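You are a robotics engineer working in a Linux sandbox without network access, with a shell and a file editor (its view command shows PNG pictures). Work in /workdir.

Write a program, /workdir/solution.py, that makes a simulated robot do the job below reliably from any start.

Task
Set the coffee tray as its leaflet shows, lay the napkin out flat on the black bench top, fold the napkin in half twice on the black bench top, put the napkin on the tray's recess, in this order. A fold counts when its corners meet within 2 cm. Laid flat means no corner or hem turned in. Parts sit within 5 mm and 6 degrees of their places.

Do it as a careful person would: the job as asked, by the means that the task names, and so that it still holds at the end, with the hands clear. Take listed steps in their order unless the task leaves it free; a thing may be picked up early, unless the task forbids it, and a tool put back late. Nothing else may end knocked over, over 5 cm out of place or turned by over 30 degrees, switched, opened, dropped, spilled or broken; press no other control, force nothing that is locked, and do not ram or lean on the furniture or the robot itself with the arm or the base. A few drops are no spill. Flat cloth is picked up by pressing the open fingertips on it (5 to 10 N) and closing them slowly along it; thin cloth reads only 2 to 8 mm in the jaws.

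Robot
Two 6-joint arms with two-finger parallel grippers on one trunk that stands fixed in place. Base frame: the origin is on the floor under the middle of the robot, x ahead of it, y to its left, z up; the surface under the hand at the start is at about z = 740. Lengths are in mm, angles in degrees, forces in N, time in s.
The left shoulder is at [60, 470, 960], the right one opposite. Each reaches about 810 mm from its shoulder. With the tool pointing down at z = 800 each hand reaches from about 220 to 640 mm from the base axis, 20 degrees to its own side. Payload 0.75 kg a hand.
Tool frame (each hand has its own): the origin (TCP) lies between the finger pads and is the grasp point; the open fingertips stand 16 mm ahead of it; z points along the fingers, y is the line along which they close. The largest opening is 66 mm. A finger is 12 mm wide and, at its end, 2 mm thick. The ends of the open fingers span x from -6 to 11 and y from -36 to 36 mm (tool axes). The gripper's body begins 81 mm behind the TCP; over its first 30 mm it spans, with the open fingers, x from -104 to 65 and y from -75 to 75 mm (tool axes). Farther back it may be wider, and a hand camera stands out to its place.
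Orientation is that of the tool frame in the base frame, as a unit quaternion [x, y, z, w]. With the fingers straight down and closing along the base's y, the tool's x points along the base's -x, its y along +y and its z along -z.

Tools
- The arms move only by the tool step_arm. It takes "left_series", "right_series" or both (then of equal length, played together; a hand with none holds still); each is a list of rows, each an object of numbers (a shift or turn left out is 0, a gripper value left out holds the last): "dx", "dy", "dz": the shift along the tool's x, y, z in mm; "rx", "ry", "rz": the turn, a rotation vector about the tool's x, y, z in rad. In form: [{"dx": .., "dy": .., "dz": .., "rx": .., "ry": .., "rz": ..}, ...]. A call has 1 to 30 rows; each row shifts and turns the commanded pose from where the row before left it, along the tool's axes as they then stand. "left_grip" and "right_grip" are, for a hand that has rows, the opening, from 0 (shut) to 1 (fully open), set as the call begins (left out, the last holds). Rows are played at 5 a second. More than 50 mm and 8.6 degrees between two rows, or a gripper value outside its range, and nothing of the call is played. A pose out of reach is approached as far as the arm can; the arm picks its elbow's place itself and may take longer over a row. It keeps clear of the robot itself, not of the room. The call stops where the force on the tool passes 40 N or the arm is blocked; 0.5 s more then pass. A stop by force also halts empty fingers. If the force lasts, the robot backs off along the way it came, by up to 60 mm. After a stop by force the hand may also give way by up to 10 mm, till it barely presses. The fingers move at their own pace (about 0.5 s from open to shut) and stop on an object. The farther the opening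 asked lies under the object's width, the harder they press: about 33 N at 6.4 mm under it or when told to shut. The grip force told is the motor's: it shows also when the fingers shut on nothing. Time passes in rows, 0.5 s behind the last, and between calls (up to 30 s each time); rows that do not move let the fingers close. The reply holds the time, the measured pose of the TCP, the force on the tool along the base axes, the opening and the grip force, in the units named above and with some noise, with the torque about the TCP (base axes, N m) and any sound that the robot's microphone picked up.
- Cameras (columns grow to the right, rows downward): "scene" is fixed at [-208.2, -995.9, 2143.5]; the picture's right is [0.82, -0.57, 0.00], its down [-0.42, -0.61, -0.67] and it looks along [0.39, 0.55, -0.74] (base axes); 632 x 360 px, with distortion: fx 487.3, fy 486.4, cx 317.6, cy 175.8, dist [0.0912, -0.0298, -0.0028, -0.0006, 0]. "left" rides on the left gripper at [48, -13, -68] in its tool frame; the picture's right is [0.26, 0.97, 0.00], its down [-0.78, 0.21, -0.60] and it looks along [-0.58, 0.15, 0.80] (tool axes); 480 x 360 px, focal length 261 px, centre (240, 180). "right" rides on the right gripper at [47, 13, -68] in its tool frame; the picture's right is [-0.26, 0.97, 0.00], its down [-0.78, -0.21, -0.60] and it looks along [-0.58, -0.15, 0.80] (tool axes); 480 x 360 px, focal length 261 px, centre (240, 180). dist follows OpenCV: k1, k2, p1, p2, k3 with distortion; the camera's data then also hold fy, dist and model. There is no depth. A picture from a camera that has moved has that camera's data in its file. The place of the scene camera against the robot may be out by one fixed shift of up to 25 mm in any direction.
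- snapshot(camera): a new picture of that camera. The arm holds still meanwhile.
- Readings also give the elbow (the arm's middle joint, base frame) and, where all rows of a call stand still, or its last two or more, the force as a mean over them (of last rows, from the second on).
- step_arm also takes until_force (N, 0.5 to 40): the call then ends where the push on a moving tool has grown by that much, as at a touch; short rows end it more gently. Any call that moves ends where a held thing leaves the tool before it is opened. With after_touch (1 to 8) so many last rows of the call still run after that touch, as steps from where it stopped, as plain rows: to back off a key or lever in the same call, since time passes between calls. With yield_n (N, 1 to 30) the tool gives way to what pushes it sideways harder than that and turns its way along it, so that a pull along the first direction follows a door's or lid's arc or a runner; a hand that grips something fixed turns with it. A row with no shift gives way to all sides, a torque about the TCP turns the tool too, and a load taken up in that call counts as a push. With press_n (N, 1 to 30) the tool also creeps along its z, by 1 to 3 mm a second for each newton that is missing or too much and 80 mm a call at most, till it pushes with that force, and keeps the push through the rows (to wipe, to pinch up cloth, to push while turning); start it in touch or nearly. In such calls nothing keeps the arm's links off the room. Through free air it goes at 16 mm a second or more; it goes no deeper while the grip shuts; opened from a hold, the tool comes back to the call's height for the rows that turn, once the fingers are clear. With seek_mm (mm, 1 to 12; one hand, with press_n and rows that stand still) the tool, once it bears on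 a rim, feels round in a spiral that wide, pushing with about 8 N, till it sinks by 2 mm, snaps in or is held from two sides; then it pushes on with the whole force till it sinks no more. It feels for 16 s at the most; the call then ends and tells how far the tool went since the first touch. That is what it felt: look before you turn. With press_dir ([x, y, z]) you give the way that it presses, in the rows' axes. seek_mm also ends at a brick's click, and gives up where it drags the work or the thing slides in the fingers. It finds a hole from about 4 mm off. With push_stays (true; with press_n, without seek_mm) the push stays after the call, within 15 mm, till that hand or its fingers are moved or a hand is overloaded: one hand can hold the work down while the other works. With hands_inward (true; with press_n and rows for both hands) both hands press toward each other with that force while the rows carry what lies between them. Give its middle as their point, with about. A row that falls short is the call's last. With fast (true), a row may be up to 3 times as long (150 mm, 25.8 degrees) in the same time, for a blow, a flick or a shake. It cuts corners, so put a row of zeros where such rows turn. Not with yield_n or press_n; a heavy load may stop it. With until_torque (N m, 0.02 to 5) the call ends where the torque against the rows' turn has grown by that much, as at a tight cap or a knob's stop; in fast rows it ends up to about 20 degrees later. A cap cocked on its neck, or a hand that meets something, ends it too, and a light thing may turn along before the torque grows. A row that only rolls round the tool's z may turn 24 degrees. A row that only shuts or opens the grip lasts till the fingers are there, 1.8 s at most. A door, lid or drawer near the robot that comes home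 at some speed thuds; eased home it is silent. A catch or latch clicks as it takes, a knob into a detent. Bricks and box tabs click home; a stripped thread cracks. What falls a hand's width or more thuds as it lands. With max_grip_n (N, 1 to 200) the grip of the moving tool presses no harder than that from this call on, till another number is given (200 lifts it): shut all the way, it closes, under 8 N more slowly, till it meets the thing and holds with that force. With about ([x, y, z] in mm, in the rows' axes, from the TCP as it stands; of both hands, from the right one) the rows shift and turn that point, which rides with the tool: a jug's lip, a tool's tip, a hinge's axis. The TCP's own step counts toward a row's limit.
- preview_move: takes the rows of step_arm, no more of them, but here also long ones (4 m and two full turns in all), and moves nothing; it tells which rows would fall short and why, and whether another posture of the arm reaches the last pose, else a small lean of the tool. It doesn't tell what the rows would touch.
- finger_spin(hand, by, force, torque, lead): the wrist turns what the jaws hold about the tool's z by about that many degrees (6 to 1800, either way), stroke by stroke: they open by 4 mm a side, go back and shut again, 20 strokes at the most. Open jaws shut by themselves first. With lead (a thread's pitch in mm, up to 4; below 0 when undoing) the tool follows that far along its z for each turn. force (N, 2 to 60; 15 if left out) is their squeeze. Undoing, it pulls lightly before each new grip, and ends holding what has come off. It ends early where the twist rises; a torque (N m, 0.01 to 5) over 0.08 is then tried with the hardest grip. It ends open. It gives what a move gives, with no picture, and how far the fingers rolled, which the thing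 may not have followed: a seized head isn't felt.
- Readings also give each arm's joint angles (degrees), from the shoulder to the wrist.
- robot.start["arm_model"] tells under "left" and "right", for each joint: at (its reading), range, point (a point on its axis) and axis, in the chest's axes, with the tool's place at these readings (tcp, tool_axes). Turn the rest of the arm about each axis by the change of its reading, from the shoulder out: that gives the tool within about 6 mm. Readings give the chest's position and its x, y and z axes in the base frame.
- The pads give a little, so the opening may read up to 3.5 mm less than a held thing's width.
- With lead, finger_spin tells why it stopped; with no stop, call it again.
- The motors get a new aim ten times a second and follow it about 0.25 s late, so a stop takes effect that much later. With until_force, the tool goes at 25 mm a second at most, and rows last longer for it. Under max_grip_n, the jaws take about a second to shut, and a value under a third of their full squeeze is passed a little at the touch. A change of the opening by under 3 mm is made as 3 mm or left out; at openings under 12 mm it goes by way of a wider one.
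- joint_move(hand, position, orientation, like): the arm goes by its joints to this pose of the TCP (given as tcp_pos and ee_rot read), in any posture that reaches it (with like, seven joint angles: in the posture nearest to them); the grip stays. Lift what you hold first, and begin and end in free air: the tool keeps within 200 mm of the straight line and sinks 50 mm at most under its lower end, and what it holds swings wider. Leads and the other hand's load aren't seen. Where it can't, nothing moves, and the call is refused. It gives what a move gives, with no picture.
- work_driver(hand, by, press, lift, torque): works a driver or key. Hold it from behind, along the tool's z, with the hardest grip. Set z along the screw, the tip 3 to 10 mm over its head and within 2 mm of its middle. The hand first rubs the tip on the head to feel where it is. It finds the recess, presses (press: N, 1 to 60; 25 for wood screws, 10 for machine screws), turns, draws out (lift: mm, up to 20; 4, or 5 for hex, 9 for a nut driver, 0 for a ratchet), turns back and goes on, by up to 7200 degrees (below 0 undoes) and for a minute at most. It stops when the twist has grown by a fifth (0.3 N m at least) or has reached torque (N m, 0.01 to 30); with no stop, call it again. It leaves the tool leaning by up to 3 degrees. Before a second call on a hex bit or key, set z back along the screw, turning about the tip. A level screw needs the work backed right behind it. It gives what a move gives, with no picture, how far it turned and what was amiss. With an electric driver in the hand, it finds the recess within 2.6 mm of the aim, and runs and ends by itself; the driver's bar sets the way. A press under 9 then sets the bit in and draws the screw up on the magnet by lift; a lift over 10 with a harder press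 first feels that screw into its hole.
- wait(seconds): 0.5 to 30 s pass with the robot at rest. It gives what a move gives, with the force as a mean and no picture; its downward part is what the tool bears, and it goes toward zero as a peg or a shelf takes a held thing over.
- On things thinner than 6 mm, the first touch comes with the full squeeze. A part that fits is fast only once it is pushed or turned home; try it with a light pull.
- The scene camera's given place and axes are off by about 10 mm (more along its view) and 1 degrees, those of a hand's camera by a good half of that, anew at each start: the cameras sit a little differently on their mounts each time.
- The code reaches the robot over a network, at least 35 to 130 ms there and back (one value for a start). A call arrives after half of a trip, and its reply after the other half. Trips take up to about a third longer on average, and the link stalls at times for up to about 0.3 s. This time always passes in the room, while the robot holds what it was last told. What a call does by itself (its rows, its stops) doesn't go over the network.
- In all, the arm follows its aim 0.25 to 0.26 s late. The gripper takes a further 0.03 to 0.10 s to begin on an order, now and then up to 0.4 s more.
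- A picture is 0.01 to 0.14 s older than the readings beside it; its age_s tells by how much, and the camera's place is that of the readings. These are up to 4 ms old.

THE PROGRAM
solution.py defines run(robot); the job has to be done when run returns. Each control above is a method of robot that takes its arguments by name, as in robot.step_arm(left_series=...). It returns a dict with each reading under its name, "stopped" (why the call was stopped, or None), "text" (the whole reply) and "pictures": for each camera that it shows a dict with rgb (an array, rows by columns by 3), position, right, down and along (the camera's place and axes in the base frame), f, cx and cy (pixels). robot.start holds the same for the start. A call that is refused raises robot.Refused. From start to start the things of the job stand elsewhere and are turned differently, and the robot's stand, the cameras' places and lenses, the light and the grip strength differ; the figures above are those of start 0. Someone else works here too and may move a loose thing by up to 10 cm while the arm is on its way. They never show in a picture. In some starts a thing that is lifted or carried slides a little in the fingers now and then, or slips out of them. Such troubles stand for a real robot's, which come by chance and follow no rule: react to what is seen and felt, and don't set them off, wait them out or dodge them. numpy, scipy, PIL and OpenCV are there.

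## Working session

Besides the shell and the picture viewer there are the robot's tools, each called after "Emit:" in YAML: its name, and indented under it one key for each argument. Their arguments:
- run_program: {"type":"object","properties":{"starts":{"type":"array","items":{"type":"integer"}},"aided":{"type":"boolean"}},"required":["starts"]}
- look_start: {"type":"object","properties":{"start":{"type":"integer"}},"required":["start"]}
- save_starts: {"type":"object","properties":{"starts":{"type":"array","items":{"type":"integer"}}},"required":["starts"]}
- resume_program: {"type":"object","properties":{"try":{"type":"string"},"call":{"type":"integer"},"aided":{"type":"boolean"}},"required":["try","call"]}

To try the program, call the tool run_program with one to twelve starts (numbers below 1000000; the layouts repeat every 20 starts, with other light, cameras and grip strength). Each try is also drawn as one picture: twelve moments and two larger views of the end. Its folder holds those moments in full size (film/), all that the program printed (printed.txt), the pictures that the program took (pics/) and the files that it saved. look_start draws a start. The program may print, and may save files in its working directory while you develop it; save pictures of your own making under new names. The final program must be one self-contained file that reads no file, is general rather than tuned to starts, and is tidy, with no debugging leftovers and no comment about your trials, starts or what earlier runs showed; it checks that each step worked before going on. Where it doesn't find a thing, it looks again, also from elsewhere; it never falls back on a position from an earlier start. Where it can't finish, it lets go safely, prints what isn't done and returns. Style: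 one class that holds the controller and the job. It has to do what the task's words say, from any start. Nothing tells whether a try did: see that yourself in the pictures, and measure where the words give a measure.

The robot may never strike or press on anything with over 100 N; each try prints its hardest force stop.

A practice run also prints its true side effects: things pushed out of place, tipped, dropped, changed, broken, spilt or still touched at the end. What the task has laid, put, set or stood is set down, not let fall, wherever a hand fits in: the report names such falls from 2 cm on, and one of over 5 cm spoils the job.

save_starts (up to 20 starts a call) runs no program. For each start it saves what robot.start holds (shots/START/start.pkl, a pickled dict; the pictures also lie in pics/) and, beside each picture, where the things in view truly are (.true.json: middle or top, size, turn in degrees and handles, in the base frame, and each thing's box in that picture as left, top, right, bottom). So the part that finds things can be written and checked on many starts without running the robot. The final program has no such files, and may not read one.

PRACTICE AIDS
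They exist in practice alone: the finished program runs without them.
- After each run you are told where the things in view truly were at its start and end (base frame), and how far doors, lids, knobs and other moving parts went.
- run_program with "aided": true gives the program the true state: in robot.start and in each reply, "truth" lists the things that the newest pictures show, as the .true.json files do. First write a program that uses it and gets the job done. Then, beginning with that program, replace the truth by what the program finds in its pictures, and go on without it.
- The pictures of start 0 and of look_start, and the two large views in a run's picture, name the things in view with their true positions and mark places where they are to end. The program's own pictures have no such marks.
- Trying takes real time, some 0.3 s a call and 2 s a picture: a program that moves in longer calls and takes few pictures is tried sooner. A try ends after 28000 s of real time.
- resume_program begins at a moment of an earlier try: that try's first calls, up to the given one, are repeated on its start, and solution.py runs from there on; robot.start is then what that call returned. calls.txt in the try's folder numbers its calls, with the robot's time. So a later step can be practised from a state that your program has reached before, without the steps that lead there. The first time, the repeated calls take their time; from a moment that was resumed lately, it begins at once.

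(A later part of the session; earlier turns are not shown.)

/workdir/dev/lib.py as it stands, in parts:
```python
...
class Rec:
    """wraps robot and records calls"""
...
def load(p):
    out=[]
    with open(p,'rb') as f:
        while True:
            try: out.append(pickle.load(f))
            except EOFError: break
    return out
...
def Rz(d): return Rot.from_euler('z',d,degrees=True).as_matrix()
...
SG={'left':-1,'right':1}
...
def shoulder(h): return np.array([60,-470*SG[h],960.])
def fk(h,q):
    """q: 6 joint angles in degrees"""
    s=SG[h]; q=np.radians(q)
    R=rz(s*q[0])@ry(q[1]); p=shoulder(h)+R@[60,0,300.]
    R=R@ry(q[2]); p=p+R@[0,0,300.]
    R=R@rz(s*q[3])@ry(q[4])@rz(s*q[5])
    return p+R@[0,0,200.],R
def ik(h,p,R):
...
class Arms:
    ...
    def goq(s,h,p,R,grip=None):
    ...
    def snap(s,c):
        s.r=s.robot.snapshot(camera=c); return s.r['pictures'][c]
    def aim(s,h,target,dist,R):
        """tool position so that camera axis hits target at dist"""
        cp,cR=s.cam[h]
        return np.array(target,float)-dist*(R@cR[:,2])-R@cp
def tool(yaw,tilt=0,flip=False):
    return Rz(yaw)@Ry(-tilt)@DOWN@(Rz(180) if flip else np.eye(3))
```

View /tmp/m.png

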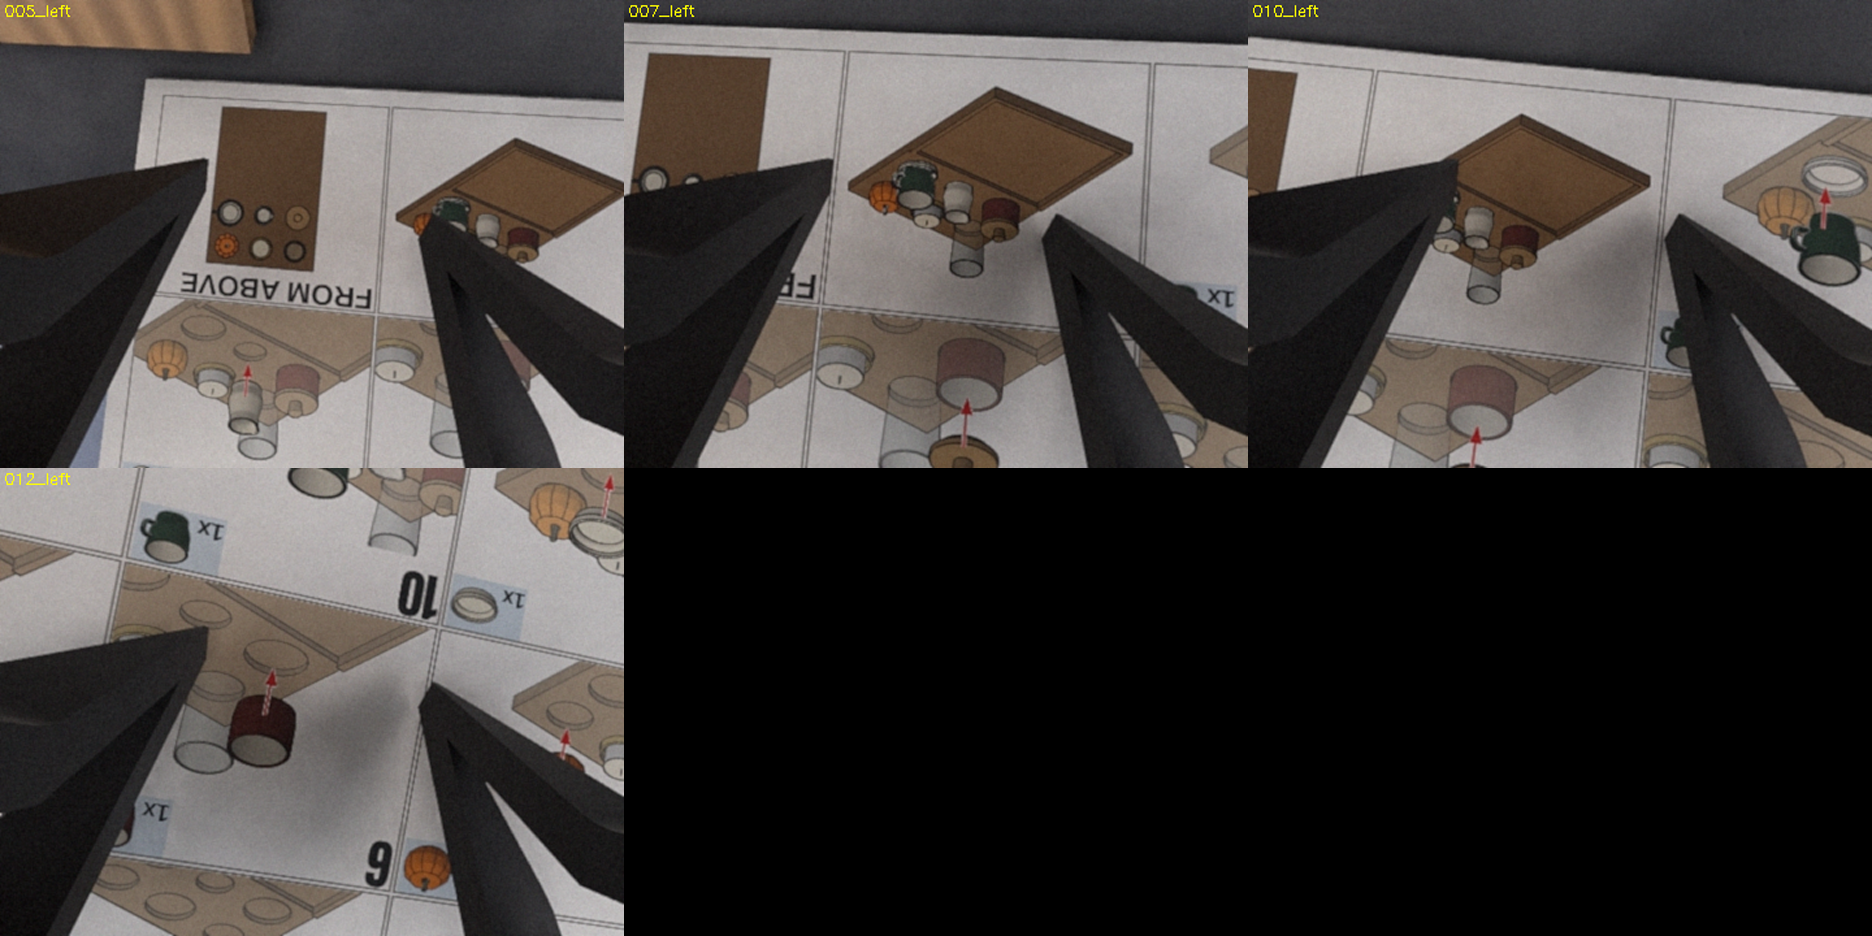

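```bash
cd /workdir; cat > solution.py <<'EOF'
import sys; sys.path.insert(0,'/workdir/dev')
from lib import *
np.set_printoptions(precision=1,suppress=True)
def run(robot):
    robot=Rec(robot); A=Arms(robot)
    A.goq('right',(300,-400,1000),tool(0))
    A.goq('left',(560,250,950),tool(-20,25))
    for tg,d,R in [((716,240,808),112,tool(-12,32)),((716,242,806),110,tool(-12,32)),((716,238,809),108,tool(-12,32)),((716,243,810),106,tool(-12,32)),((716,238,812),104,tool(-12,32)),((750,240,880),118,tool(-15,40))]:
        p=A.aim('left',tg,d,R); print(p,ik('left',p,R))
        if A.goq('left',p,R): A.snap('left'); A.snap('left')
EOF
```

```text
(no output)
```

Emit:
run_program:
  starts: [33]

```text
start 33: the program ran to its end; ended at 13 s after 20 calls; force stops 1, the hardest at 40 N; side effects: none; picture: runs/006_start33/film.png
truly, at the start (base frame, mm): small water glass middle [597.0, -153.0, 776.0], turned -92.0 degrees; brass candle dish middle [509.0, -164.0, 746.0], turned -83.0 degrees; mini pumpkin middle [604.0, -225.0, 763.0], turned -86.0 degrees; red sugar pot middle [414.0, -143.0, 759.0], turned -74.0 degrees; little cream jug middle [334.0, -129.0, 766.0], turned 69.0 degrees; little saucer middle [387.0, -220.0, 748.0], turned -90.0 degrees; green coffee cup middle [300.0, -226.0, 765.0], turned 106.0 degrees; wooden sugar lid middle [471.0, -234.0, 753.0], turned 0.0 degrees; night light candle middle [682.0, -209.0, 751.0], turned 21.0 degrees; napkin middle [478.0, 300.0, 755.0], its own corners [[500.0, 413.0, 741.0], [460.0, 335.0, 741.0], [339.0, 251.0, 741.0], [481.0, 225.0, 745.0]], 26% lying open; black bench top top [545.0, 133.0, 740.0], turned 90.0 degrees; tray's recess top [391.0, 28.0, 748.0], turned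 -90.0 degrees; oak coffee tray middle [460.0, 28.0, 749.0], turned -90.0 degrees; pin frog middle [315.0, -335.0, 750.0], turned -90.0 degrees; raffia spool middle [395.0, -335.0, 754.0], turned -90.0 degrees; stem tape middle [475.0, -335.0, 749.0], turned -90.0 degrees
truly, at the end (base frame, mm): small water glass middle [597.0, -153.0, 776.0], turned -92.0 degrees; brass candle dish middle [509.0, -164.0, 746.0], turned -83.0 degrees; mini pumpkin middle [604.0, -225.0, 763.0], turned -86.0 degrees; red sugar pot middle [414.0, -143.0, 759.0], turned -74.0 degrees; little cream jug middle [334.0, -129.0, 766.0], turned 69.0 degrees; little saucer middle [387.0, -220.0, 748.0], turned -90.0 degrees; green coffee cup middle [300.0, -226.0, 765.0], turned 106.0 degrees; wooden sugar lid middle [471.0, -234.0, 753.0], turned 0.0 degrees; night light candle middle [682.0, -209.0, 751.0], turned 21.0 degrees; napkin middle [478.0, 300.0, 755.0], its own corners [[500.0, 413.0, 741.0], [460.0, 335.0, 741.0], [339.0, 251.0, 741.0], [481.0, 225.0, 745.0]], 26% lying open; tray's recess top [391.0, 28.0, 748.0], turned -90.0 degrees; tray leaflet middle [753.0, 300.0, 873.0], turned -90.0 degrees; pin frog middle [315.0, -335.0, 750.0], turned -90.0 degrees; raffia spool middle [395.0, -335.0, 754.0], turned -90.0 degrees; brown box right front ear middle [317.0, -492.0, 741.0], turned to -0.0 degrees (shut 90.0, open 0.0); brown box inner wall middle [430.0, -432.0, 741.0], turned to -0.0 degrees (shut 90.0, open 0.0)
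truly, parts that move: brown box right front ear turns from 90 (shut) to 0 (open) degrees: -0 at the start, -0 to -0 on the way, -0 at the end; brown box inner wall turns from 90 (shut) to 0 (open) degrees: -0 at the start, -0 to -0 on the way, -0 at the end
[688.8 241.  817.4] [21.5 55.  53.6 -7.8 40.  14.1]
[690.6 243.  814.6] [21.3 55.5 53.2 -7.6 39.9 13.7]
stopped stopped in row 2 (left hand): the force on the tool passed its limit at 40 N (the readings are from after the stop); the commanded pose is now the measured one
[692.5 238.9 816.9] [21.6 56.2 51.4 -7.7 41.  14. ]
[694.3 243.8 817.1] [21.  56.2 51.4 -7.3 41.  13.2]
[696.2 238.7 818.4] [21.5 57.1 49.4 -7.4 42.2 13.6]
[716.1 243.3 887. ] [20.  51.4 50.1 -5.1 38.7  7.8]
```

```bash
cd /workdir; cat > /tmp/t.py <<'EOF'
import cv2,numpy as np,glob
fs=sorted(glob.glob('runs/006_start33/pics/*_left.png'))[1:]
ims=[cv2.imread(f) for f in fs]
S=5
def up(i): return cv2.resize(i,None,fx=S,fy=S,interpolation=cv2.INTER_LANCZOS4).astype(np.float32)
ref=up(ims[8]); x0,y0,w,h=165*S,120*S,165*S,130*S
tm=ref[y0:y0+h,x0:x0+w]; acc=0;n=0
for i in ims[:10]:
    u=up(i); W=np.array([[1,0,x0],[0,1,y0],[0,0,1]],np.float32)
    g=cv2.GaussianBlur(u.mean(2),(0,0),3); t=cv2.GaussianBlur(tm.mean(2),(0,0),3)
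    m=cv2.matchTemplate(g,t,cv2.TM_CCOEFF_NORMED); yy,xx=np.unravel_index(m.argmax(),m.shape); W[0,2]=xx;W[1,2]=yy
    try: c,W=cv2.findTransformECC(t,g,W,cv2.MOTION_HOMOGRAPHY)
    except Exception as e: continue
    acc=acc+cv2.warpPerspective(u,W,(w,h),flags=cv2.WARP_INVERSE_MAP|cv2.INTER_CUBIC); n+=1; print(c)
a=acc/n; a=a+1.2*(a-cv2.GaussianBlur(a,(0,0),6))
b=cv2.resize(ims[-1],None,fx=h/360,fy=h/360,interpolation=cv2.INTER_CUBIC)
cv2.imwrite('/tmp/m.png',np.hstack([np.clip(a,0,255)[::-1,::-1],b[::-1,::-1]]))
EOF
python3 /tmp/t.py
```

```text
0.8834473786855715
0.8840890125469517
0.8767638773275833
0.8768365331885489
0.9600759822065198
0.9751570225926869
0.9953432641277051
0.9953847143597379
0.9998171287087495
0.9996611121832089[ WARN:0@3.827] global loadsave.cpp:1063 imwrite_ Unsupported depth image for selected encoder is fallbacked to CV_8U.
```

View /tmp/m.png

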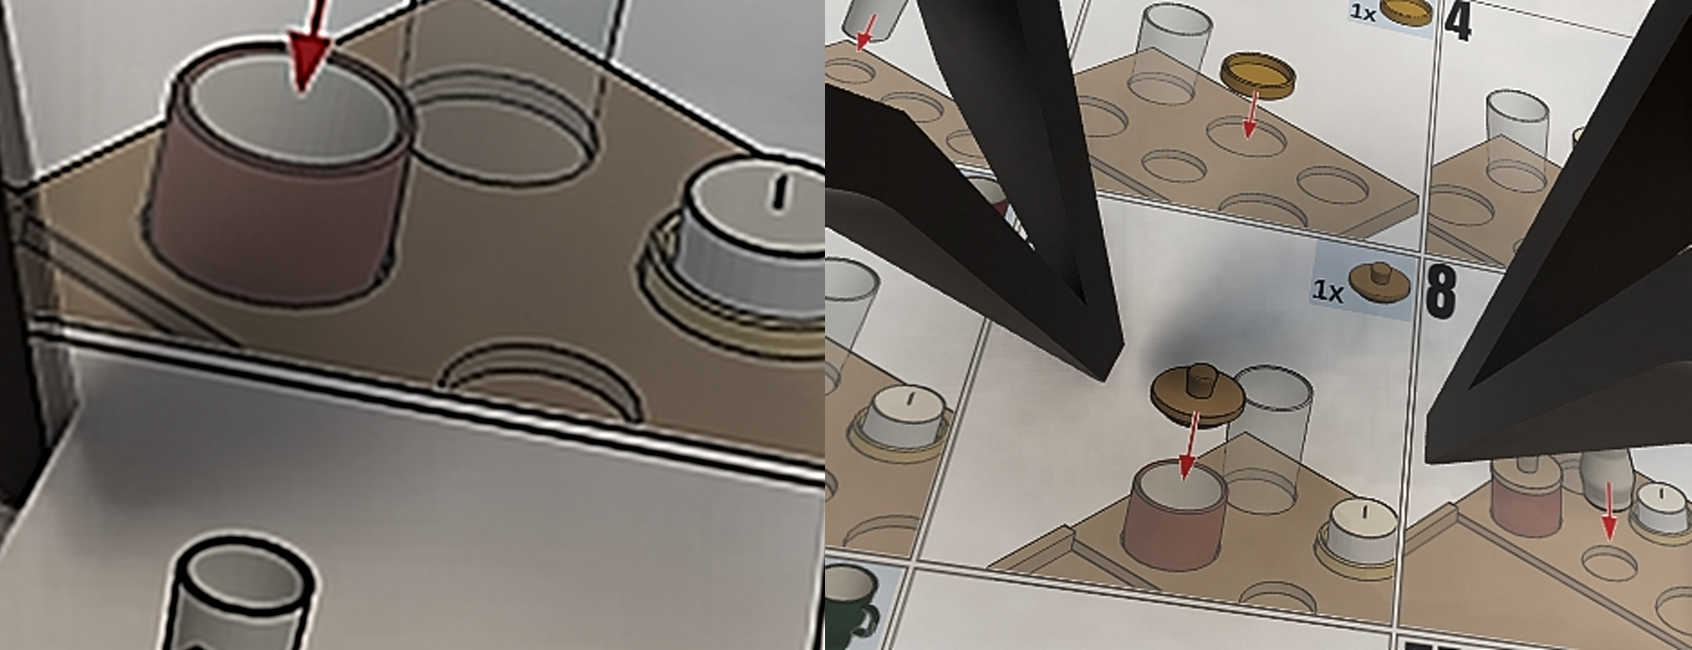

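```bash
cd /workdir; cat > solution.py <<'EOF'
import sys; sys.path.insert(0,'/workdir/dev')
from lib import *
np.set_printoptions(precision=1,suppress=True)
def run(robot):
    robot=Rec(robot); A=Arms(robot)
    A.goq('right',(300,-400,1000),tool(0))
    A.goq('left',(560,250,950),tool(-20,25))
    for tg,d,R in [((712,220,802),118,tool(-15,26)),((712,222,800),116,tool(-15,26)),((712,218,803),114,tool(-15,26)),((712,223,804),113,tool(-15,26)),((712,218,805),112,tool(-15,26)),((750,225,880),128,tool(-18,36))]:
        p=A.aim('left',tg,d,R); print(p,ik('left',p,R))
        if A.goq('left',p,R): A.snap('left'); A.snap('left')
EOF
```

```text
(no output)
```

Emit:
run_program:
  starts: [13]

```text
start 13: the program ran to its end; ended at 15 s after 20 calls; force stops 0; side effects: guest tray sheet is still touched; picture: runs/007_start13/film.png
truly, at the start (base frame, mm): small water glass middle [597.0, -153.0, 776.0], turned -92.0 degrees; brass candle dish middle [509.0, -164.0, 746.0], turned -83.0 degrees; mini pumpkin middle [604.0, -225.0, 763.0], turned -86.0 degrees; red sugar pot middle [414.0, -143.0, 759.0], turned -74.0 degrees; little cream jug middle [334.0, -129.0, 766.0], turned 69.0 degrees; little saucer middle [387.0, -220.0, 748.0], turned -90.0 degrees; green coffee cup middle [300.0, -226.0, 765.0], turned 106.0 degrees; wooden sugar lid middle [471.0, -234.0, 753.0], turned 0.0 degrees; night light candle middle [682.0, -209.0, 751.0], turned 21.0 degrees; napkin middle [478.0, 300.0, 755.0], its own corners [[500.0, 413.0, 741.0], [460.0, 335.0, 741.0], [339.0, 251.0, 741.0], [481.0, 225.0, 745.0]], 26% lying open; black bench top top [545.0, 133.0, 740.0], turned 90.0 degrees; tray's recess top [391.0, 28.0, 748.0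], turned -90.0 degrees; oak coffee tray middle [460.0, 28.0, 749.0], turned -90.0 degrees; pin frog middle [315.0, -335.0, 750.0], turned -90.0 degrees; raffia spool middle [395.0, -335.0, 754.0], turned -90.0 degrees; stem tape middle [475.0, -335.0, 749.0], turned -90.0 degrees
truly, at the end (base frame, mm): small water glass middle [597.0, -153.0, 776.0], turned -92.0 degrees; brass candle dish middle [509.0, -164.0, 746.0], turned -83.0 degrees; mini pumpkin middle [604.0, -225.0, 763.0], turned -86.0 degrees; red sugar pot middle [414.0, -143.0, 759.0], turned -74.0 degrees; little cream jug middle [334.0, -129.0, 766.0], turned 69.0 degrees; little saucer middle [387.0, -220.0, 748.0], turned -90.0 degrees; green coffee cup middle [300.0, -226.0, 765.0], turned 106.0 degrees; wooden sugar lid middle [471.0, -234.0, 753.0], turned 0.0 degrees; night light candle middle [682.0, -209.0, 751.0], turned 21.0 degrees; napkin middle [478.0, 300.0, 755.0], its own corners [[500.0, 413.0, 741.0], [460.0, 335.0, 741.0], [339.0, 251.0, 741.0], [481.0, 225.0, 745.0]], 26% lying open; black bench top top [545.0, 133.0, 740.0], turned 90.0 degrees; tray leaflet middle [755.0, 299.0, 874.0], turned -90.0 degrees; pin frog middle [315.0, -335.0, 750.0], turned -90.0 degrees; raffia spool middle [395.0, -335.0, 754.0], turned -90.0 degrees; brown box right front ear middle [317.0, -492.0, 741.0], turned to -0.0 degrees (shut 90.0, open 0.0); brown box inner wall middle [430.0, -432.0, 741.0], turned to -0.0 degrees (shut 90.0, open 0.0)
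truly, parts that move: brown box right front ear turns from 90 (shut) to 0 (open) degrees: -0 at the start, -0 to -0 on the way, -0 at the end; brown box inner wall turns from 90 (shut) to 0 (open) degrees: -0 at the start, -0 to -0 on the way, -0 at the end
[682.1 222.7 817.5] [22.7 59.6 42.5 -4.3 52.2  9.5]
[683.9 224.5 814.6] [22.4 60.1 42.  -4.1 52.2  9.2]
[685.6 220.4 816.7] [22.8 61.2 39.5 -4.2 53.6  9.5]
[686.5 225.3 817.2] [22.3 60.7 40.3 -4.  53.2  8.9]
[687.4 220.2 817.7] [22.7 61.8 38.1 -4.1 54.4  9.4]
[708.7 231.4 893.3] [20.6 53.1 43.9 -2.1 47.   3.6]
```

```bash
cd /workdir; sed -i 's/006_start33/007_start13/; s/np.clip(a,0,255)/np.clip(a*1.4,0,255)/' /tmp/t.py; python3 /tmp/t.py >/dev/null 2>&1
```

```text
(no output)
```

View /tmp/m.png

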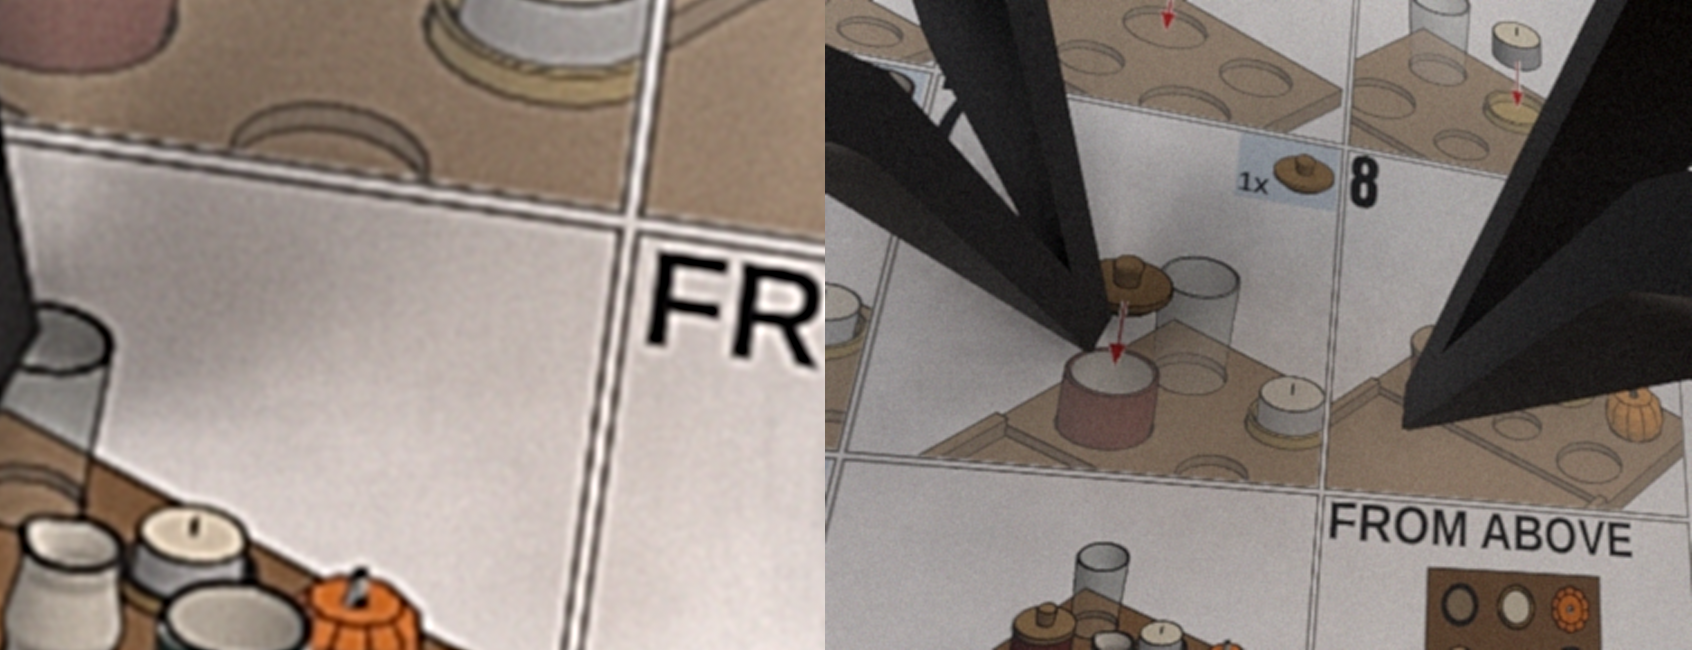

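```bash
cd /workdir; cat > solution.py <<'EOF'
import sys; sys.path.insert(0,'/workdir/dev')
from lib import *
np.set_printoptions(precision=1,suppress=True)
def run(robot):
    robot=Rec(robot); A=Arms(robot)
    A.goq('right',(300,-400,1000),tool(0))
    A.goq('left',(560,250,950),tool(-20,25))
    for tg,d,R in [((708,152,790),130,tool(-22,30)),((708,154,788),128,tool(-22,30)),((708,150,791),126,tool(-22,30)),((708,155,792),125,tool(-22,30)),((708,150,793),124,tool(-22,30)),((750,160,880),145,tool(-24,42))]:
        p=A.aim('left',tg,d,R); print(p,ik('left',p,R))
        if A.goq('left',p,R): A.snap('left'); A.snap('left')
    A.goq('left',(560,250,950),tool(-20,25))
EOF
```

```text
(no output)
```

Emit:
run_program:
  starts: [33]

```text
start 33: the program ran to its end; ended at 15 s after 21 calls; force stops 0; side effects: none; picture: runs/008_start33/film.png
truly, at the start (base frame, mm): small water glass middle [597.0, -153.0, 776.0], turned -92.0 degrees; brass candle dish middle [509.0, -164.0, 746.0], turned -83.0 degrees; mini pumpkin middle [604.0, -225.0, 763.0], turned -86.0 degrees; red sugar pot middle [414.0, -143.0, 759.0], turned -74.0 degrees; little cream jug middle [334.0, -129.0, 766.0], turned 69.0 degrees; little saucer middle [387.0, -220.0, 748.0], turned -90.0 degrees; green coffee cup middle [300.0, -226.0, 765.0], turned 106.0 degrees; wooden sugar lid middle [471.0, -234.0, 753.0], turned 0.0 degrees; night light candle middle [682.0, -209.0, 751.0], turned 21.0 degrees; napkin middle [478.0, 300.0, 755.0], its own corners [[500.0, 413.0, 741.0], [460.0, 335.0, 741.0], [339.0, 251.0, 741.0], [481.0, 225.0, 745.0]], 26% lying open; black bench top top [545.0, 133.0, 740.0], turned 90.0 degrees; tray's recess top [391.0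, 28.0, 748.0], turned -90.0 degrees; oak coffee tray middle [460.0, 28.0, 749.0], turned -90.0 degrees; pin frog middle [315.0, -335.0, 750.0], turned -90.0 degrees; raffia spool middle [395.0, -335.0, 754.0], turned -90.0 degrees; stem tape middle [475.0, -335.0, 749.0], turned -90.0 degrees
truly, at the end (base frame, mm): small water glass middle [597.0, -153.0, 776.0], turned -92.0 degrees; brass candle dish middle [509.0, -164.0, 746.0], turned -83.0 degrees; mini pumpkin middle [604.0, -225.0, 763.0], turned -86.0 degrees; red sugar pot middle [414.0, -143.0, 759.0], turned -74.0 degrees; little cream jug middle [334.0, -129.0, 766.0], turned 69.0 degrees; little saucer middle [387.0, -220.0, 748.0], turned -90.0 degrees; green coffee cup middle [300.0, -226.0, 765.0], turned 106.0 degrees; wooden sugar lid middle [471.0, -234.0, 753.0], turned 0.0 degrees; night light candle middle [682.0, -209.0, 751.0], turned 21.0 degrees; napkin middle [478.0, 300.0, 755.0], its own corners [[500.0, 413.0, 741.0], [460.0, 335.0, 741.0], [339.0, 251.0, 741.0], [481.0, 225.0, 745.0]], 26% lying open; tray's recess top [391.0, 28.0, 748.0], turned -90.0 degrees; tray leaflet middle [753.0, 298.0, 873.0], turned -90.0 degrees; pin frog middle [315.0, -335.0, 750.0], turned -90.0 degrees; raffia spool middle [395.0, -335.0, 754.0], turned -90.0 degrees; brown box right front ear middle [317.0, -492.0, 741.0], turned to -0.0 degrees (shut 90.0, open 0.0); brown box inner wall middle [430.0, -432.0, 741.0], turned to -0.0 degrees (shut 90.0, open 0.0)
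truly, parts that move: brown box right front ear turns from 90 (shut) to 0 (open) degrees: -0 at the start, -0 to -0 on the way, -0 at the end; brown box inner wall turns from 90 (shut) to 0 (open) degrees: -0 at the start, -0 to -0 on the way, -0 at the end
[665.6 161.2 807.6] [27.9 60.2 44.5 -4.1 45.5  8. ]
[667.4 162.8 804.8] [27.7 60.7 44.  -4.  45.4  7.7]
[669.2 158.4 807. ] [28.  61.8 41.5 -4.1 47.   7.9]
[670.1 163.2 807.6] [27.5 61.2 42.5 -3.8 46.5  7.4]
[671.  158.  808.2] [27.9 62.3 40.1 -4.  47.7  7.8]
[691.3 175.6 891.5] [25.2 50.5 51.8 -1.4 35.7  2.1]
```

```bash
cd /workdir; sed -i 's/007_start13/008_start33/; s/S=5/S=6/; s/165\*S,120\*S,165\*S,130\*S/165*S,130*S,150*S,120*S/' /tmp/t.py; python3 /tmp/t.py >/dev/null 2>&1
```

```text
(no output)
```

View /tmp/m.png

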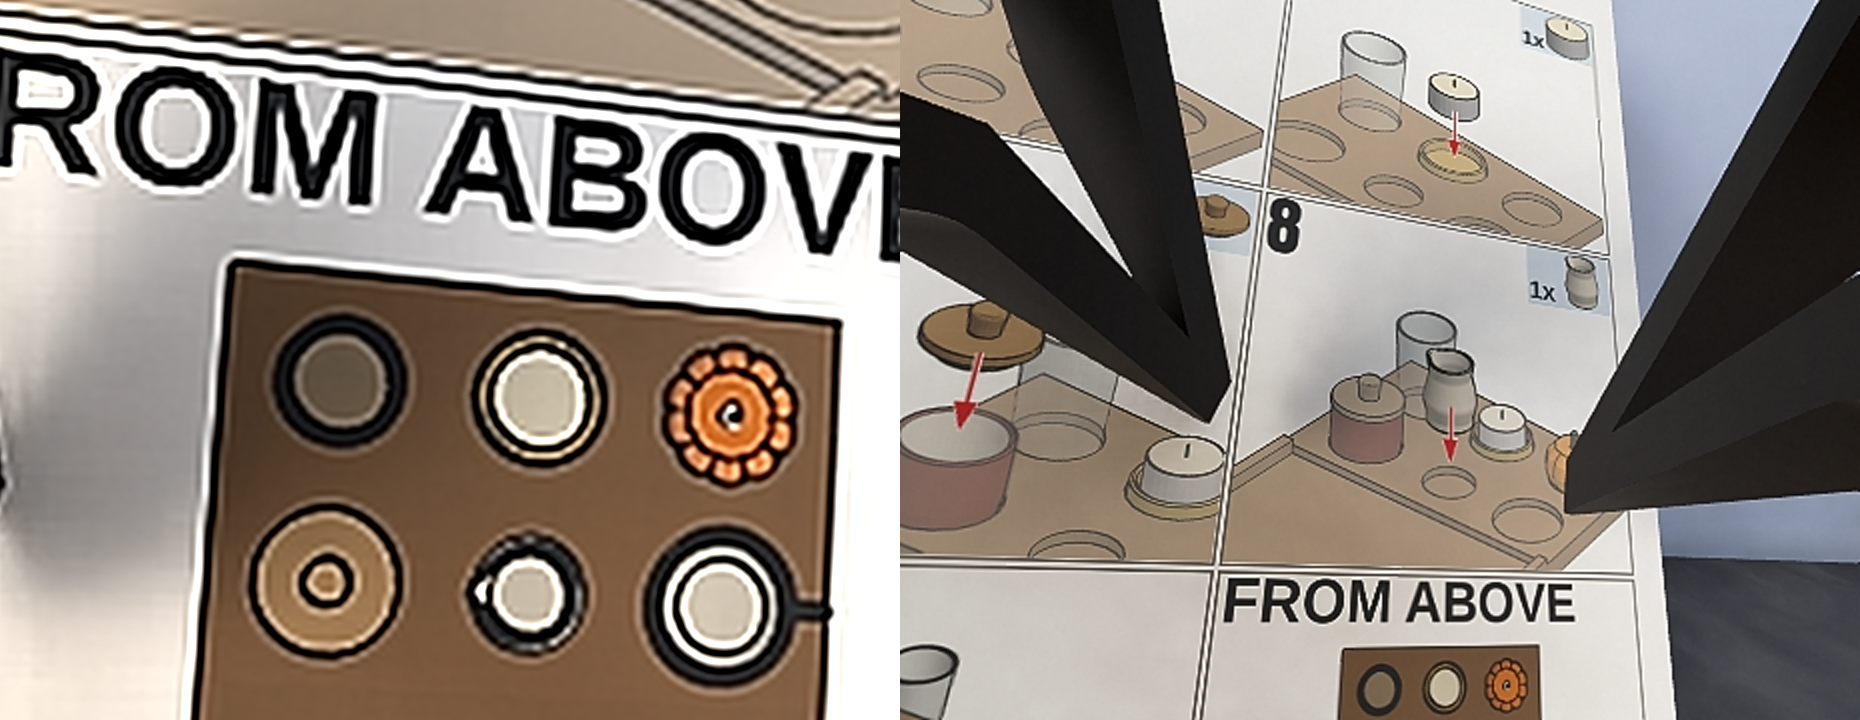

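```bash
cd /workdir
python3 - <<'EOF'
import json
for s in range(20):
    t={}
    for c in ('scene','left','right'):
        for x in json.load(open(f'/workdir/shots/{s}/pics/000_{c}.true.json'))['things']: t[x['name']]=x
    print(s,[int(t[n]['yaw']) if n in t else None for n in ['small water glass','brass candle dish','night light candle','mini pumpkin','red sugar pot','wooden sugar lid','little cream jug','little saucer','green coffee cup']], t['little cream jug']['centre'] if 'little cream jug' in t else None,t['napkin']['lies_open'],t['napkin']['top_z'], [k for k in t['napkin'] if k not in('name','centre','corners','top_z','own_corners','lies_open','box')])
import pickle
for s in range(20):
    d=pickle.load(open(f'/workdir/shots/{s}/start.pkl','rb')); print(d['left_tcp_pos'],d['right_tcp_pos'],d['chest position'],d['pictures']['left']['f'],d['pictures']['right']['f'],d['pictures']['scene']['rgb'].shape,d['pictures']['scene']['position'], 'dist' in d['pictures']['left'])
EOF
cat > solution.py <<'EOF'
import sys; sys.path.insert(0,'/workdir/dev')
from lib import *
np.set_printoptions(precision=1,suppress=True)
def run(robot):
    robot=Rec(robot); A=Arms(robot)
    ty=[t for t in robot.start['truth'] if 'oak' in t['name']][0]['centre'][1]
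    rng=np.random.default_rng(int(abs(robot.start['left_tcp_pos'][0])*10))
    park={'right':(280,-450,1020),'left':(280,450,1020)}
    for h in SG: A.goq(h,park[h],tool(0))
    A.snap('scene')
    for h in ('right','left'):
        n=0
        while n<30:
            tg=np.array([rng.uniform(420,600),ty+rng.uniform(-50,50),750])
            hd=np.degrees(np.arctan2(*(tg-shoulder(h))[1::-1]))
            flip=rng.random()<.35
            R=tool(hd+rng.uniform(-60,60),rng.uniform(10,50) if flip else rng.uniform(-20,20),flip)
            if rng.random()<.2: R=tool(hd,rng.uniform(10,40))@Rz(rng.choice([-1,1])*rng.uniform(50,130))
            p=A.aim(h,tg,rng.uniform(190,330),R); q=ik(h,p,R)
            if q is None or p[2]<870 or abs(q[5])>170 or q[4]>120 or q[4]<15 or q[2]<25 or q[1]>66 or p[0]>620 or abs(q[3])>100: continue
            A.goq(h,p+[0,0,0],R); A.snap(h); n+=1
            if abs(q[5])>100: A.goq(h,*fk(h,q*[1,1,1,1,1,.5]))
        A.goq(h,park[h],tool(0))
EOF
```

```text
0 [-57, -80, -112, -94, -90, -84, -163, -96, -84] [333.0, -235.0, 766.0] 0.21 803.0 []
1 [17, -103, -99, -176, -177, -90, -93, 1, -90] [331.0, -224.0, 766.0] 0.23 797.0 []
2 [140, 75, 108, 99, -77, -147, 96, 71, -79] [536.0, -343.0, 766.0] 0.22 808.0 []
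3 [-63, 164, 58, -146, -162, -90, -61, -90, -95] [367.0, -344.0, 766.0] 0.24 799.0 []
4 [0, -72, -95, -70, 176, -83, -77, -179, -94] [295.0, -237.0, 766.0] 0.26 796.0 []
5 [-83, -104, 93, 153, -178, -152, -57, -30, -36] [336.0, -332.0, 766.0] 0.22 807.0 []
6 [-114, 157, -78, -97, 172, 95, -66, 59, -51] [291.0, -229.0, 766.0] 0.19 805.0 []
7 [-99, -91, -150, -37, -105, -90, 2, -90, -82] [346.0, -338.0, 766.0] 0.23 789.0 []
8 [91, -94, -84, -153, -70, -90, -98, -90, -165] [307.0, -240.0, 766.0] 0.21 808.0 []
9 [85, -76, 88, 86, -80, -92, 0, -89, 41] [318.0, -225.0, 766.0] 0.22 803.0 []
10 [-103, -90, -65, 83, -93, -91, -94, -94, -91] [354.0, -337.0, 766.0] 0.22 810.0 []
11 [-16, 82, 102, 15, -103, -95, -3, -90, -90] [337.0, -238.0, 766.0] 0.23 795.0 []
12 [-92, 3, -1, -95, -90, -55, None, -178, -90] None 0.27 794.0 []
13 [-92, -83, 21, -86, -74, 0, 69, -90, 106] [334.0, -129.0, 766.0] 0.26 793.0 []
14 [-1, -9, -22, -45, -92, 101, 90, -89, -90] [319.0, -344.0, 766.0] 0.27 794.0 []
15 [-89, 11, -113, -100, 80, -90, -85, -101, -90] [299.0, -226.0, 766.0] 0.22 808.0 []
16 [-98, -88, -42, -49, -86, -86, -96, -86, 112] [336.0, -331.0, 766.0] 0.23 808.0 []
17 [-112, -97, -88, -91, 73, -180, 93, -92, -90] [326.0, -225.0, 766.0] 0.2 798.0 []
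18 [-93, -120, -176, 88, -21, -91, -89, -93, -92] [385.0, -346.0, 766.0] 0.23 792.0 []
19 [-161, 24, -88, -55, -86, -92, None, 95, -90] None 0.22 823.0 []
[271.3, 98.0, 1073.5] [366.9, -197.2, 976.7] [-0.0, -0.1, 959.9] 260.9 260.9 (360, 632, 3) [-208.2 -995.9 2143.5] False
[284.1, 48.3, 1054.8] [364.4, -203.4, 1051.0] [0.1, 0.1, 959.8] 260.9 260.9 (360, 632, 3) [ 146.8  675.2 1595.9] False
[287.4, 16.0, 1042.1] [331.7, -303.1, 1005.2] [-0.1, 0.0, 959.8] 260.9 260.9 (360, 632, 3) [ 125.7 -745.4 1501. ] False
[287.3, 20.5, 1038.1] [363.0, -388.7, 1077.6] [0.2, -0.1, 959.9] 260.9 260.9 (360, 632, 3) [ -96.3  570.6 1925.4] False
[284.4, 45.3, 1041.4] [350.9, -226.2, 1067.8] [0.0, 0.2, 960.0] 260.9 260.9 (360, 632, 3) [-139.4 1159.3 2097. ] False
[351.8, 8.5, 997.1] [365.8, -283.7, 1057.2] [0.0, -0.1, 960.1] 260.9 260.9 (360, 632, 3) [-393.5  804.8 2132.3] False
[277.7, 80.1, 1065.9] [352.2, -222.7, 982.6] [-0.0, 0.0, 960.2] 260.9 260.9 (360, 632, 3) [ 169.9  684.2 1596.7] False
[287.6, 19.6, 1062.1] [450.7, -368.1, 993.4] [0.1, -0.0, 960.1] 260.9 260.9 (360, 632, 3) [-321.4  708.2 2242.5] False
[332.9, 116.6, 1005.0] [372.4, -187.3, 991.3] [-0.1, -0.1, 960.0] 260.9 260.9 (360, 632, 3) [ 216.1  840.  1447.5] False
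[340.3, 91.9, 998.4] [380.3, -235.9, 1019.1] [-0.1, -0.1, 960.1] 260.9 260.9 (360, 632, 3) [  30.7 1116.4 1582.2] False
[346.1, 66.1, 1026.1] [357.6, -285.8, 1029.0] [0.1, 0.0, 959.8] 260.9 260.9 (360, 632, 3) [ -291.6 -1099.3  2073.8] False
[341.7, 85.0, 973.4] [404.2, -297.7, 1039.2] [-0.1, -0.1, 960.1] 260.9 260.9 (360, 632, 3) [ -35.3  631.3 1999.8] False
[334.5, 111.6, 1036.8] [374.2, -273.8, 1073.9] [0.0, -0.0, 960.0] 260.9 260.9 (360, 632, 3) [ -38.8 -728.8 1909.9] False
[323.9, 140.9, 1012.3] [329.0, -127.8, 1056.2] [-0.0, 0.1, 959.9] 260.9 260.9 (360, 632, 3) [ 223.1  813.3 1582.1] False
[287.4, 3.9, 947.5] [421.3, -380.5, 1023.6] [0.0, -0.3, 960.0] 260.9 260.9 (360, 632, 3) [-238.9 -829.7 1772.9] False
[343.6, 79.1, 993.3] [345.1, -235.5, 1034.8] [-0.1, -0.1, 959.9] 260.9 260.9 (360, 632, 3) [ 176.   259.8 1849.3] False
[351.9, 22.0, 1027.8] [426.9, -383.7, 1008.8] [0.0, -0.1, 959.9] 260.9 260.9 (360, 632, 3) [-329.5 -950.3 2182. ] False
[340.1, 91.6, 1001.0] [418.5, -265.5, 1026.3] [-0.1, 0.1, 959.9] 260.9 260.9 (360, 632, 3) [-319.5  814.7 2259.9] False
[286.1, 31.6, 1059.0] [388.8, -298.8, 1070.8] [0.1, 0.0, 960.2] 260.9 260.9 (360, 632, 3) [ -733.3 -1363.8  2240.4] False
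[343.1, 78.9, 985.7] [425.3, -260.5, 1021.9] [0.1, 0.0, 960.0] 260.9 260.9 (360, 632, 3) [-380.7 -996.4 2049.2] False
```

Emit:
run_program:
  starts: [0,3,6]
  aided: true

```text
start 0: the program ran to its end; ended at 389 s after 162 calls; force stops 0; side effects: none; picture: runs/009_start0/film.png
truly, at the start (base frame, mm): small water glass middle [610.0, -238.0, 776.0], turned -57.0 degrees; brass candle dish middle [503.0, -238.0, 746.0], turned -80.0 degrees; mini pumpkin middle [724.0, -266.0, 763.0], turned -94.0 degrees; red sugar pot middle [415.0, -242.0, 759.0], turned -90.0 degrees; little cream jug middle [333.0, -235.0, 766.0], turned -163.0 degrees; little saucer middle [381.0, -321.0, 748.0], turned -96.0 degrees; green coffee cup middle [298.0, -318.0, 765.0], turned -84.0 degrees; wooden sugar lid middle [482.0, -319.0, 753.0], turned -84.0 degrees; night light candle middle [590.0, -313.0, 751.0], turned -112.0 degrees; napkin middle [500.0, 206.0, 757.0], its own corners [[496.0, 313.0, 742.0], [491.0, 222.0, 740.0], [450.0, 119.0, 741.0], [461.0, 116.0, 743.0]], 21% lying open; black bench top top [545.0, 33.0, 740.0], turned 90.0 degrees; tray's recess top [391.0, -72.0, 748.0], turned -90.0 degrees; oak coffee tray middle [460.0, -72.0, 749.0], turned -90.0 degrees; raffia spool middle [395.0, -435.0, 754.0], turned -90.0 degrees; pin frog middle [315.0, -435.0, 750.0], turned -90.0 degrees; stem tape middle [475.0, -435.0, 749.0], turned -90.0 degrees
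truly, at the end (base frame, mm): small water glass middle [610.0, -238.0, 776.0], turned -57.0 degrees; brass candle dish middle [503.0, -238.0, 746.0], turned -80.0 degrees; mini pumpkin middle [724.0, -266.0, 763.0], turned -94.0 degrees; red sugar pot middle [415.0, -242.0, 759.0], turned -90.0 degrees; little cream jug middle [333.0, -235.0, 766.0], turned -163.0 degrees; little saucer middle [381.0, -321.0, 748.0], turned -96.0 degrees; green coffee cup middle [298.0, -318.0, 765.0], turned -84.0 degrees; wooden sugar lid middle [482.0, -319.0, 753.0], turned -84.0 degrees; night light candle middle [590.0, -313.0, 751.0], turned -112.0 degrees; napkin middle [500.0, 206.0, 757.0], its own corners [[496.0, 313.0, 742.0], [491.0, 222.0, 740.0], [450.0, 119.0, 741.0], [461.0, 116.0, 743.0]], 21% lying open; black bench top top [545.0, 33.0, 740.0], turned 90.0 degrees; tray's recess top [391.0, -72.0, 748.0], turned -90.0 degrees; pin frog middle [315.0, -435.0, 750.0], turned -90.0 degrees; raffia spool middle [395.0, -435.0, 754.0], turned -90.0 degrees; brown box right front ear middle [317.0, -592.0, 741.0], turned to -0.0 degrees (shut 90.0, open 0.0); brown box inner wall middle [430.0, -532.0, 741.0], turned to -0.0 degrees (shut 90.0, open 0.0)
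truly, parts that move: brown box right front ear turns from 90 (shut) to 0 (open) degrees: -0 at the start, -0 to -0 on the way, -0 at the end; brown box inner wall turns from 90 (shut) to 0 (open) degrees: -0 at the start, -0 to -0 on the way, -0 at the end

start 3: the program ran to its end; ended at 330 s after 151 calls; force stops 0; side effects: none; picture: runs/009_start3/film.png
truly, at the start (base frame, mm): small water glass middle [720.0, -286.0, 776.0], turned -63.0 degrees; brass candle dish middle [595.0, -343.0, 746.0], turned 164.0 degrees; mini pumpkin middle [755.0, -382.0, 763.0], turned -146.0 degrees; red sugar pot middle [467.0, -345.0, 759.0], turned -162.0 degrees; little cream jug middle [367.0, -344.0, 766.0], turned -61.0 degrees; little saucer middle [387.0, -420.0, 748.0], turned -90.0 degrees; green coffee cup middle [287.0, -413.0, 765.0], turned -95.0 degrees; wooden sugar lid middle [465.0, -420.0, 753.0], turned -90.0 degrees; night light candle middle [578.0, -421.0, 751.0], turned 58.0 degrees; napkin middle [404.0, 101.0, 757.0], its own corners [[471.0, 205.0, 748.0], [407.0, 130.0, 741.0], [288.0, 36.0, 741.0], [438.0, 72.0, 760.0]], 24% lying open; black bench top top [545.0, -67.0, 740.0], turned 90.0 degrees; tray's recess top [391.0, -172.0, 748.0], turned -90.0 degrees; raffia spool middle [395.0, -535.0, 754.0], turned -90.0 degrees; pin frog middle [315.0, -535.0, 750.0], turned -90.0 degrees; stem tape middle [475.0, -535.0, 749.0], turned -90.0 degrees; oak coffee tray middle [460.0, -172.0, 749.0], turned -90.0 degrees
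truly, at the end (base frame, mm): small water glass middle [720.0, -286.0, 776.0], turned -63.0 degrees; brass candle dish middle [595.0, -343.0, 746.0], turned 164.0 degrees; mini pumpkin middle [755.0, -382.0, 763.0], turned -146.0 degrees; red sugar pot middle [467.0, -345.0, 759.0], turned -162.0 degrees; little cream jug middle [367.0, -344.0, 766.0], turned -61.0 degrees; little saucer middle [387.0, -420.0, 748.0], turned -90.0 degrees; green coffee cup middle [287.0, -413.0, 765.0], turned -95.0 degrees; wooden sugar lid middle [465.0, -420.0, 753.0], turned -90.0 degrees; night light candle middle [578.0, -421.0, 751.0], turned 58.0 degrees; napkin middle [404.0, 101.0, 757.0], its own corners [[471.0, 205.0, 748.0], [407.0, 130.0, 741.0], [288.0, 36.0, 741.0], [438.0, 72.0, 760.0]], 24% lying open; black bench top top [545.0, -67.0, 740.0], turned 90.0 degrees; tray's recess top [391.0, -172.0, 748.0], turned -90.0 degrees; pin frog middle [315.0, -535.0, 750.0], turned -90.0 degrees; raffia spool middle [395.0, -535.0, 754.0], turned -90.0 degrees; stem tape middle [475.0, -535.0, 749.0], turned -90.0 degrees; brown box inner wall middle [430.0, -632.0, 741.0], turned to -0.0 degrees (shut 90.0, open 0.0)
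truly, parts that move: brown box inner wall turns from 90 (shut) to 0 (open) degrees: -0 at the start, -0 to -0 on the way, -0 at the end

start 6: the program ran to its end; ended at 356 s after 154 calls; force stops 0; side effects: none; picture: runs/009_start6/film.png
truly, at the start (base frame, mm): small water glass middle [548.0, -233.0, 776.0], turned -114.0 degrees; brass candle dish middle [656.0, -239.0, 746.0], turned 157.0 degrees; mini pumpkin middle [730.0, -250.0, 763.0], turned -97.0 degrees; red sugar pot middle [460.0, -245.0, 759.0], turned 172.0 degrees; little cream jug middle [291.0, -229.0, 766.0], turned -66.0 degrees; little saucer middle [441.0, -350.0, 748.0], turned 59.0 degrees; green coffee cup middle [289.0, -347.0, 765.0], turned -51.0 degrees; wooden sugar lid middle [369.0, -231.0, 753.0], turned 95.0 degrees; night light candle middle [563.0, -305.0, 751.0], turned -78.0 degrees; napkin middle [435.0, 245.0, 759.0], its own corners [[498.0, 324.0, 748.0], [430.0, 254.0, 741.0], [379.0, 155.0, 741.0], [449.0, 191.0, 750.0]], 19% lying open; black bench top top [545.0, 33.0, 740.0], turned 90.0 degrees; tray's recess top [391.0, -72.0, 748.0], turned -90.0 degrees; oak coffee tray middle [460.0, -72.0, 749.0], turned -90.0 degrees; raffia spool middle [395.0, -435.0, 754.0], turned -90.0 degrees; pin frog middle [315.0, -435.0, 750.0], turned -90.0 degrees; stem tape middle [475.0, -435.0, 749.0], turned -90.0 degrees
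truly, at the end (base frame, mm): small water glass middle [533.0, -258.0, 776.0], turned -112.0 degrees; brass candle dish middle [656.0, -239.0, 746.0], turned 157.0 degrees; mini pumpkin middle [730.0, -250.0, 763.0], turned -97.0 degrees; red sugar pot middle [460.0, -245.0, 759.0], turned 172.0 degrees; little cream jug middle [291.0, -229.0, 766.0], turned -66.0 degrees; little saucer middle [441.0, -350.0, 748.0], turned 59.0 degrees; green coffee cup middle [289.0, -347.0, 765.0], turned -51.0 degrees; wooden sugar lid middle [369.0, -231.0, 753.0], turned 95.0 degrees; napkin middle [435.0, 245.0, 759.0], its own corners [[498.0, 324.0, 748.0], [430.0, 254.0, 741.0], [379.0, 155.0, 741.0], [449.0, 191.0, 750.0]], 19% lying open; black bench top top [545.0, 33.0, 740.0], turned 90.0 degrees; tray's recess top [391.0, -72.0, 748.0], turned -90.0 degrees; pin frog middle [315.0, -435.0, 750.0], turned -90.0 degrees; raffia spool middle [395.0, -435.0, 754.0], turned -90.0 degrees; brown box right front ear middle [317.0, -592.0, 741.0], turned to -0.0 degrees (shut 90.0, open 0.0); brown box inner wall middle [430.0, -532.0, 741.0], turned to -0.0 degrees (shut 90.0, open 0.0); brown box wall top middle [430.0, -561.0, 741.0], turned to -0.0 degrees (shut 90.0, open 0.0)
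truly, parts that move: brown box inner wall turns from 90 (shut) to 0 (open) degrees: -0 at the start, -0 to -0 on the way, -0 at the end; brown box right front ear turns from 90 (shut) to 0 (open) degrees: -0 at the start, -0 to -0 on the way, -0 at the end; brown box wall top turns from 90 (shut) to 0 (open) degrees: -0 at the start, -0 to -0 on the way, -0 at the end
```

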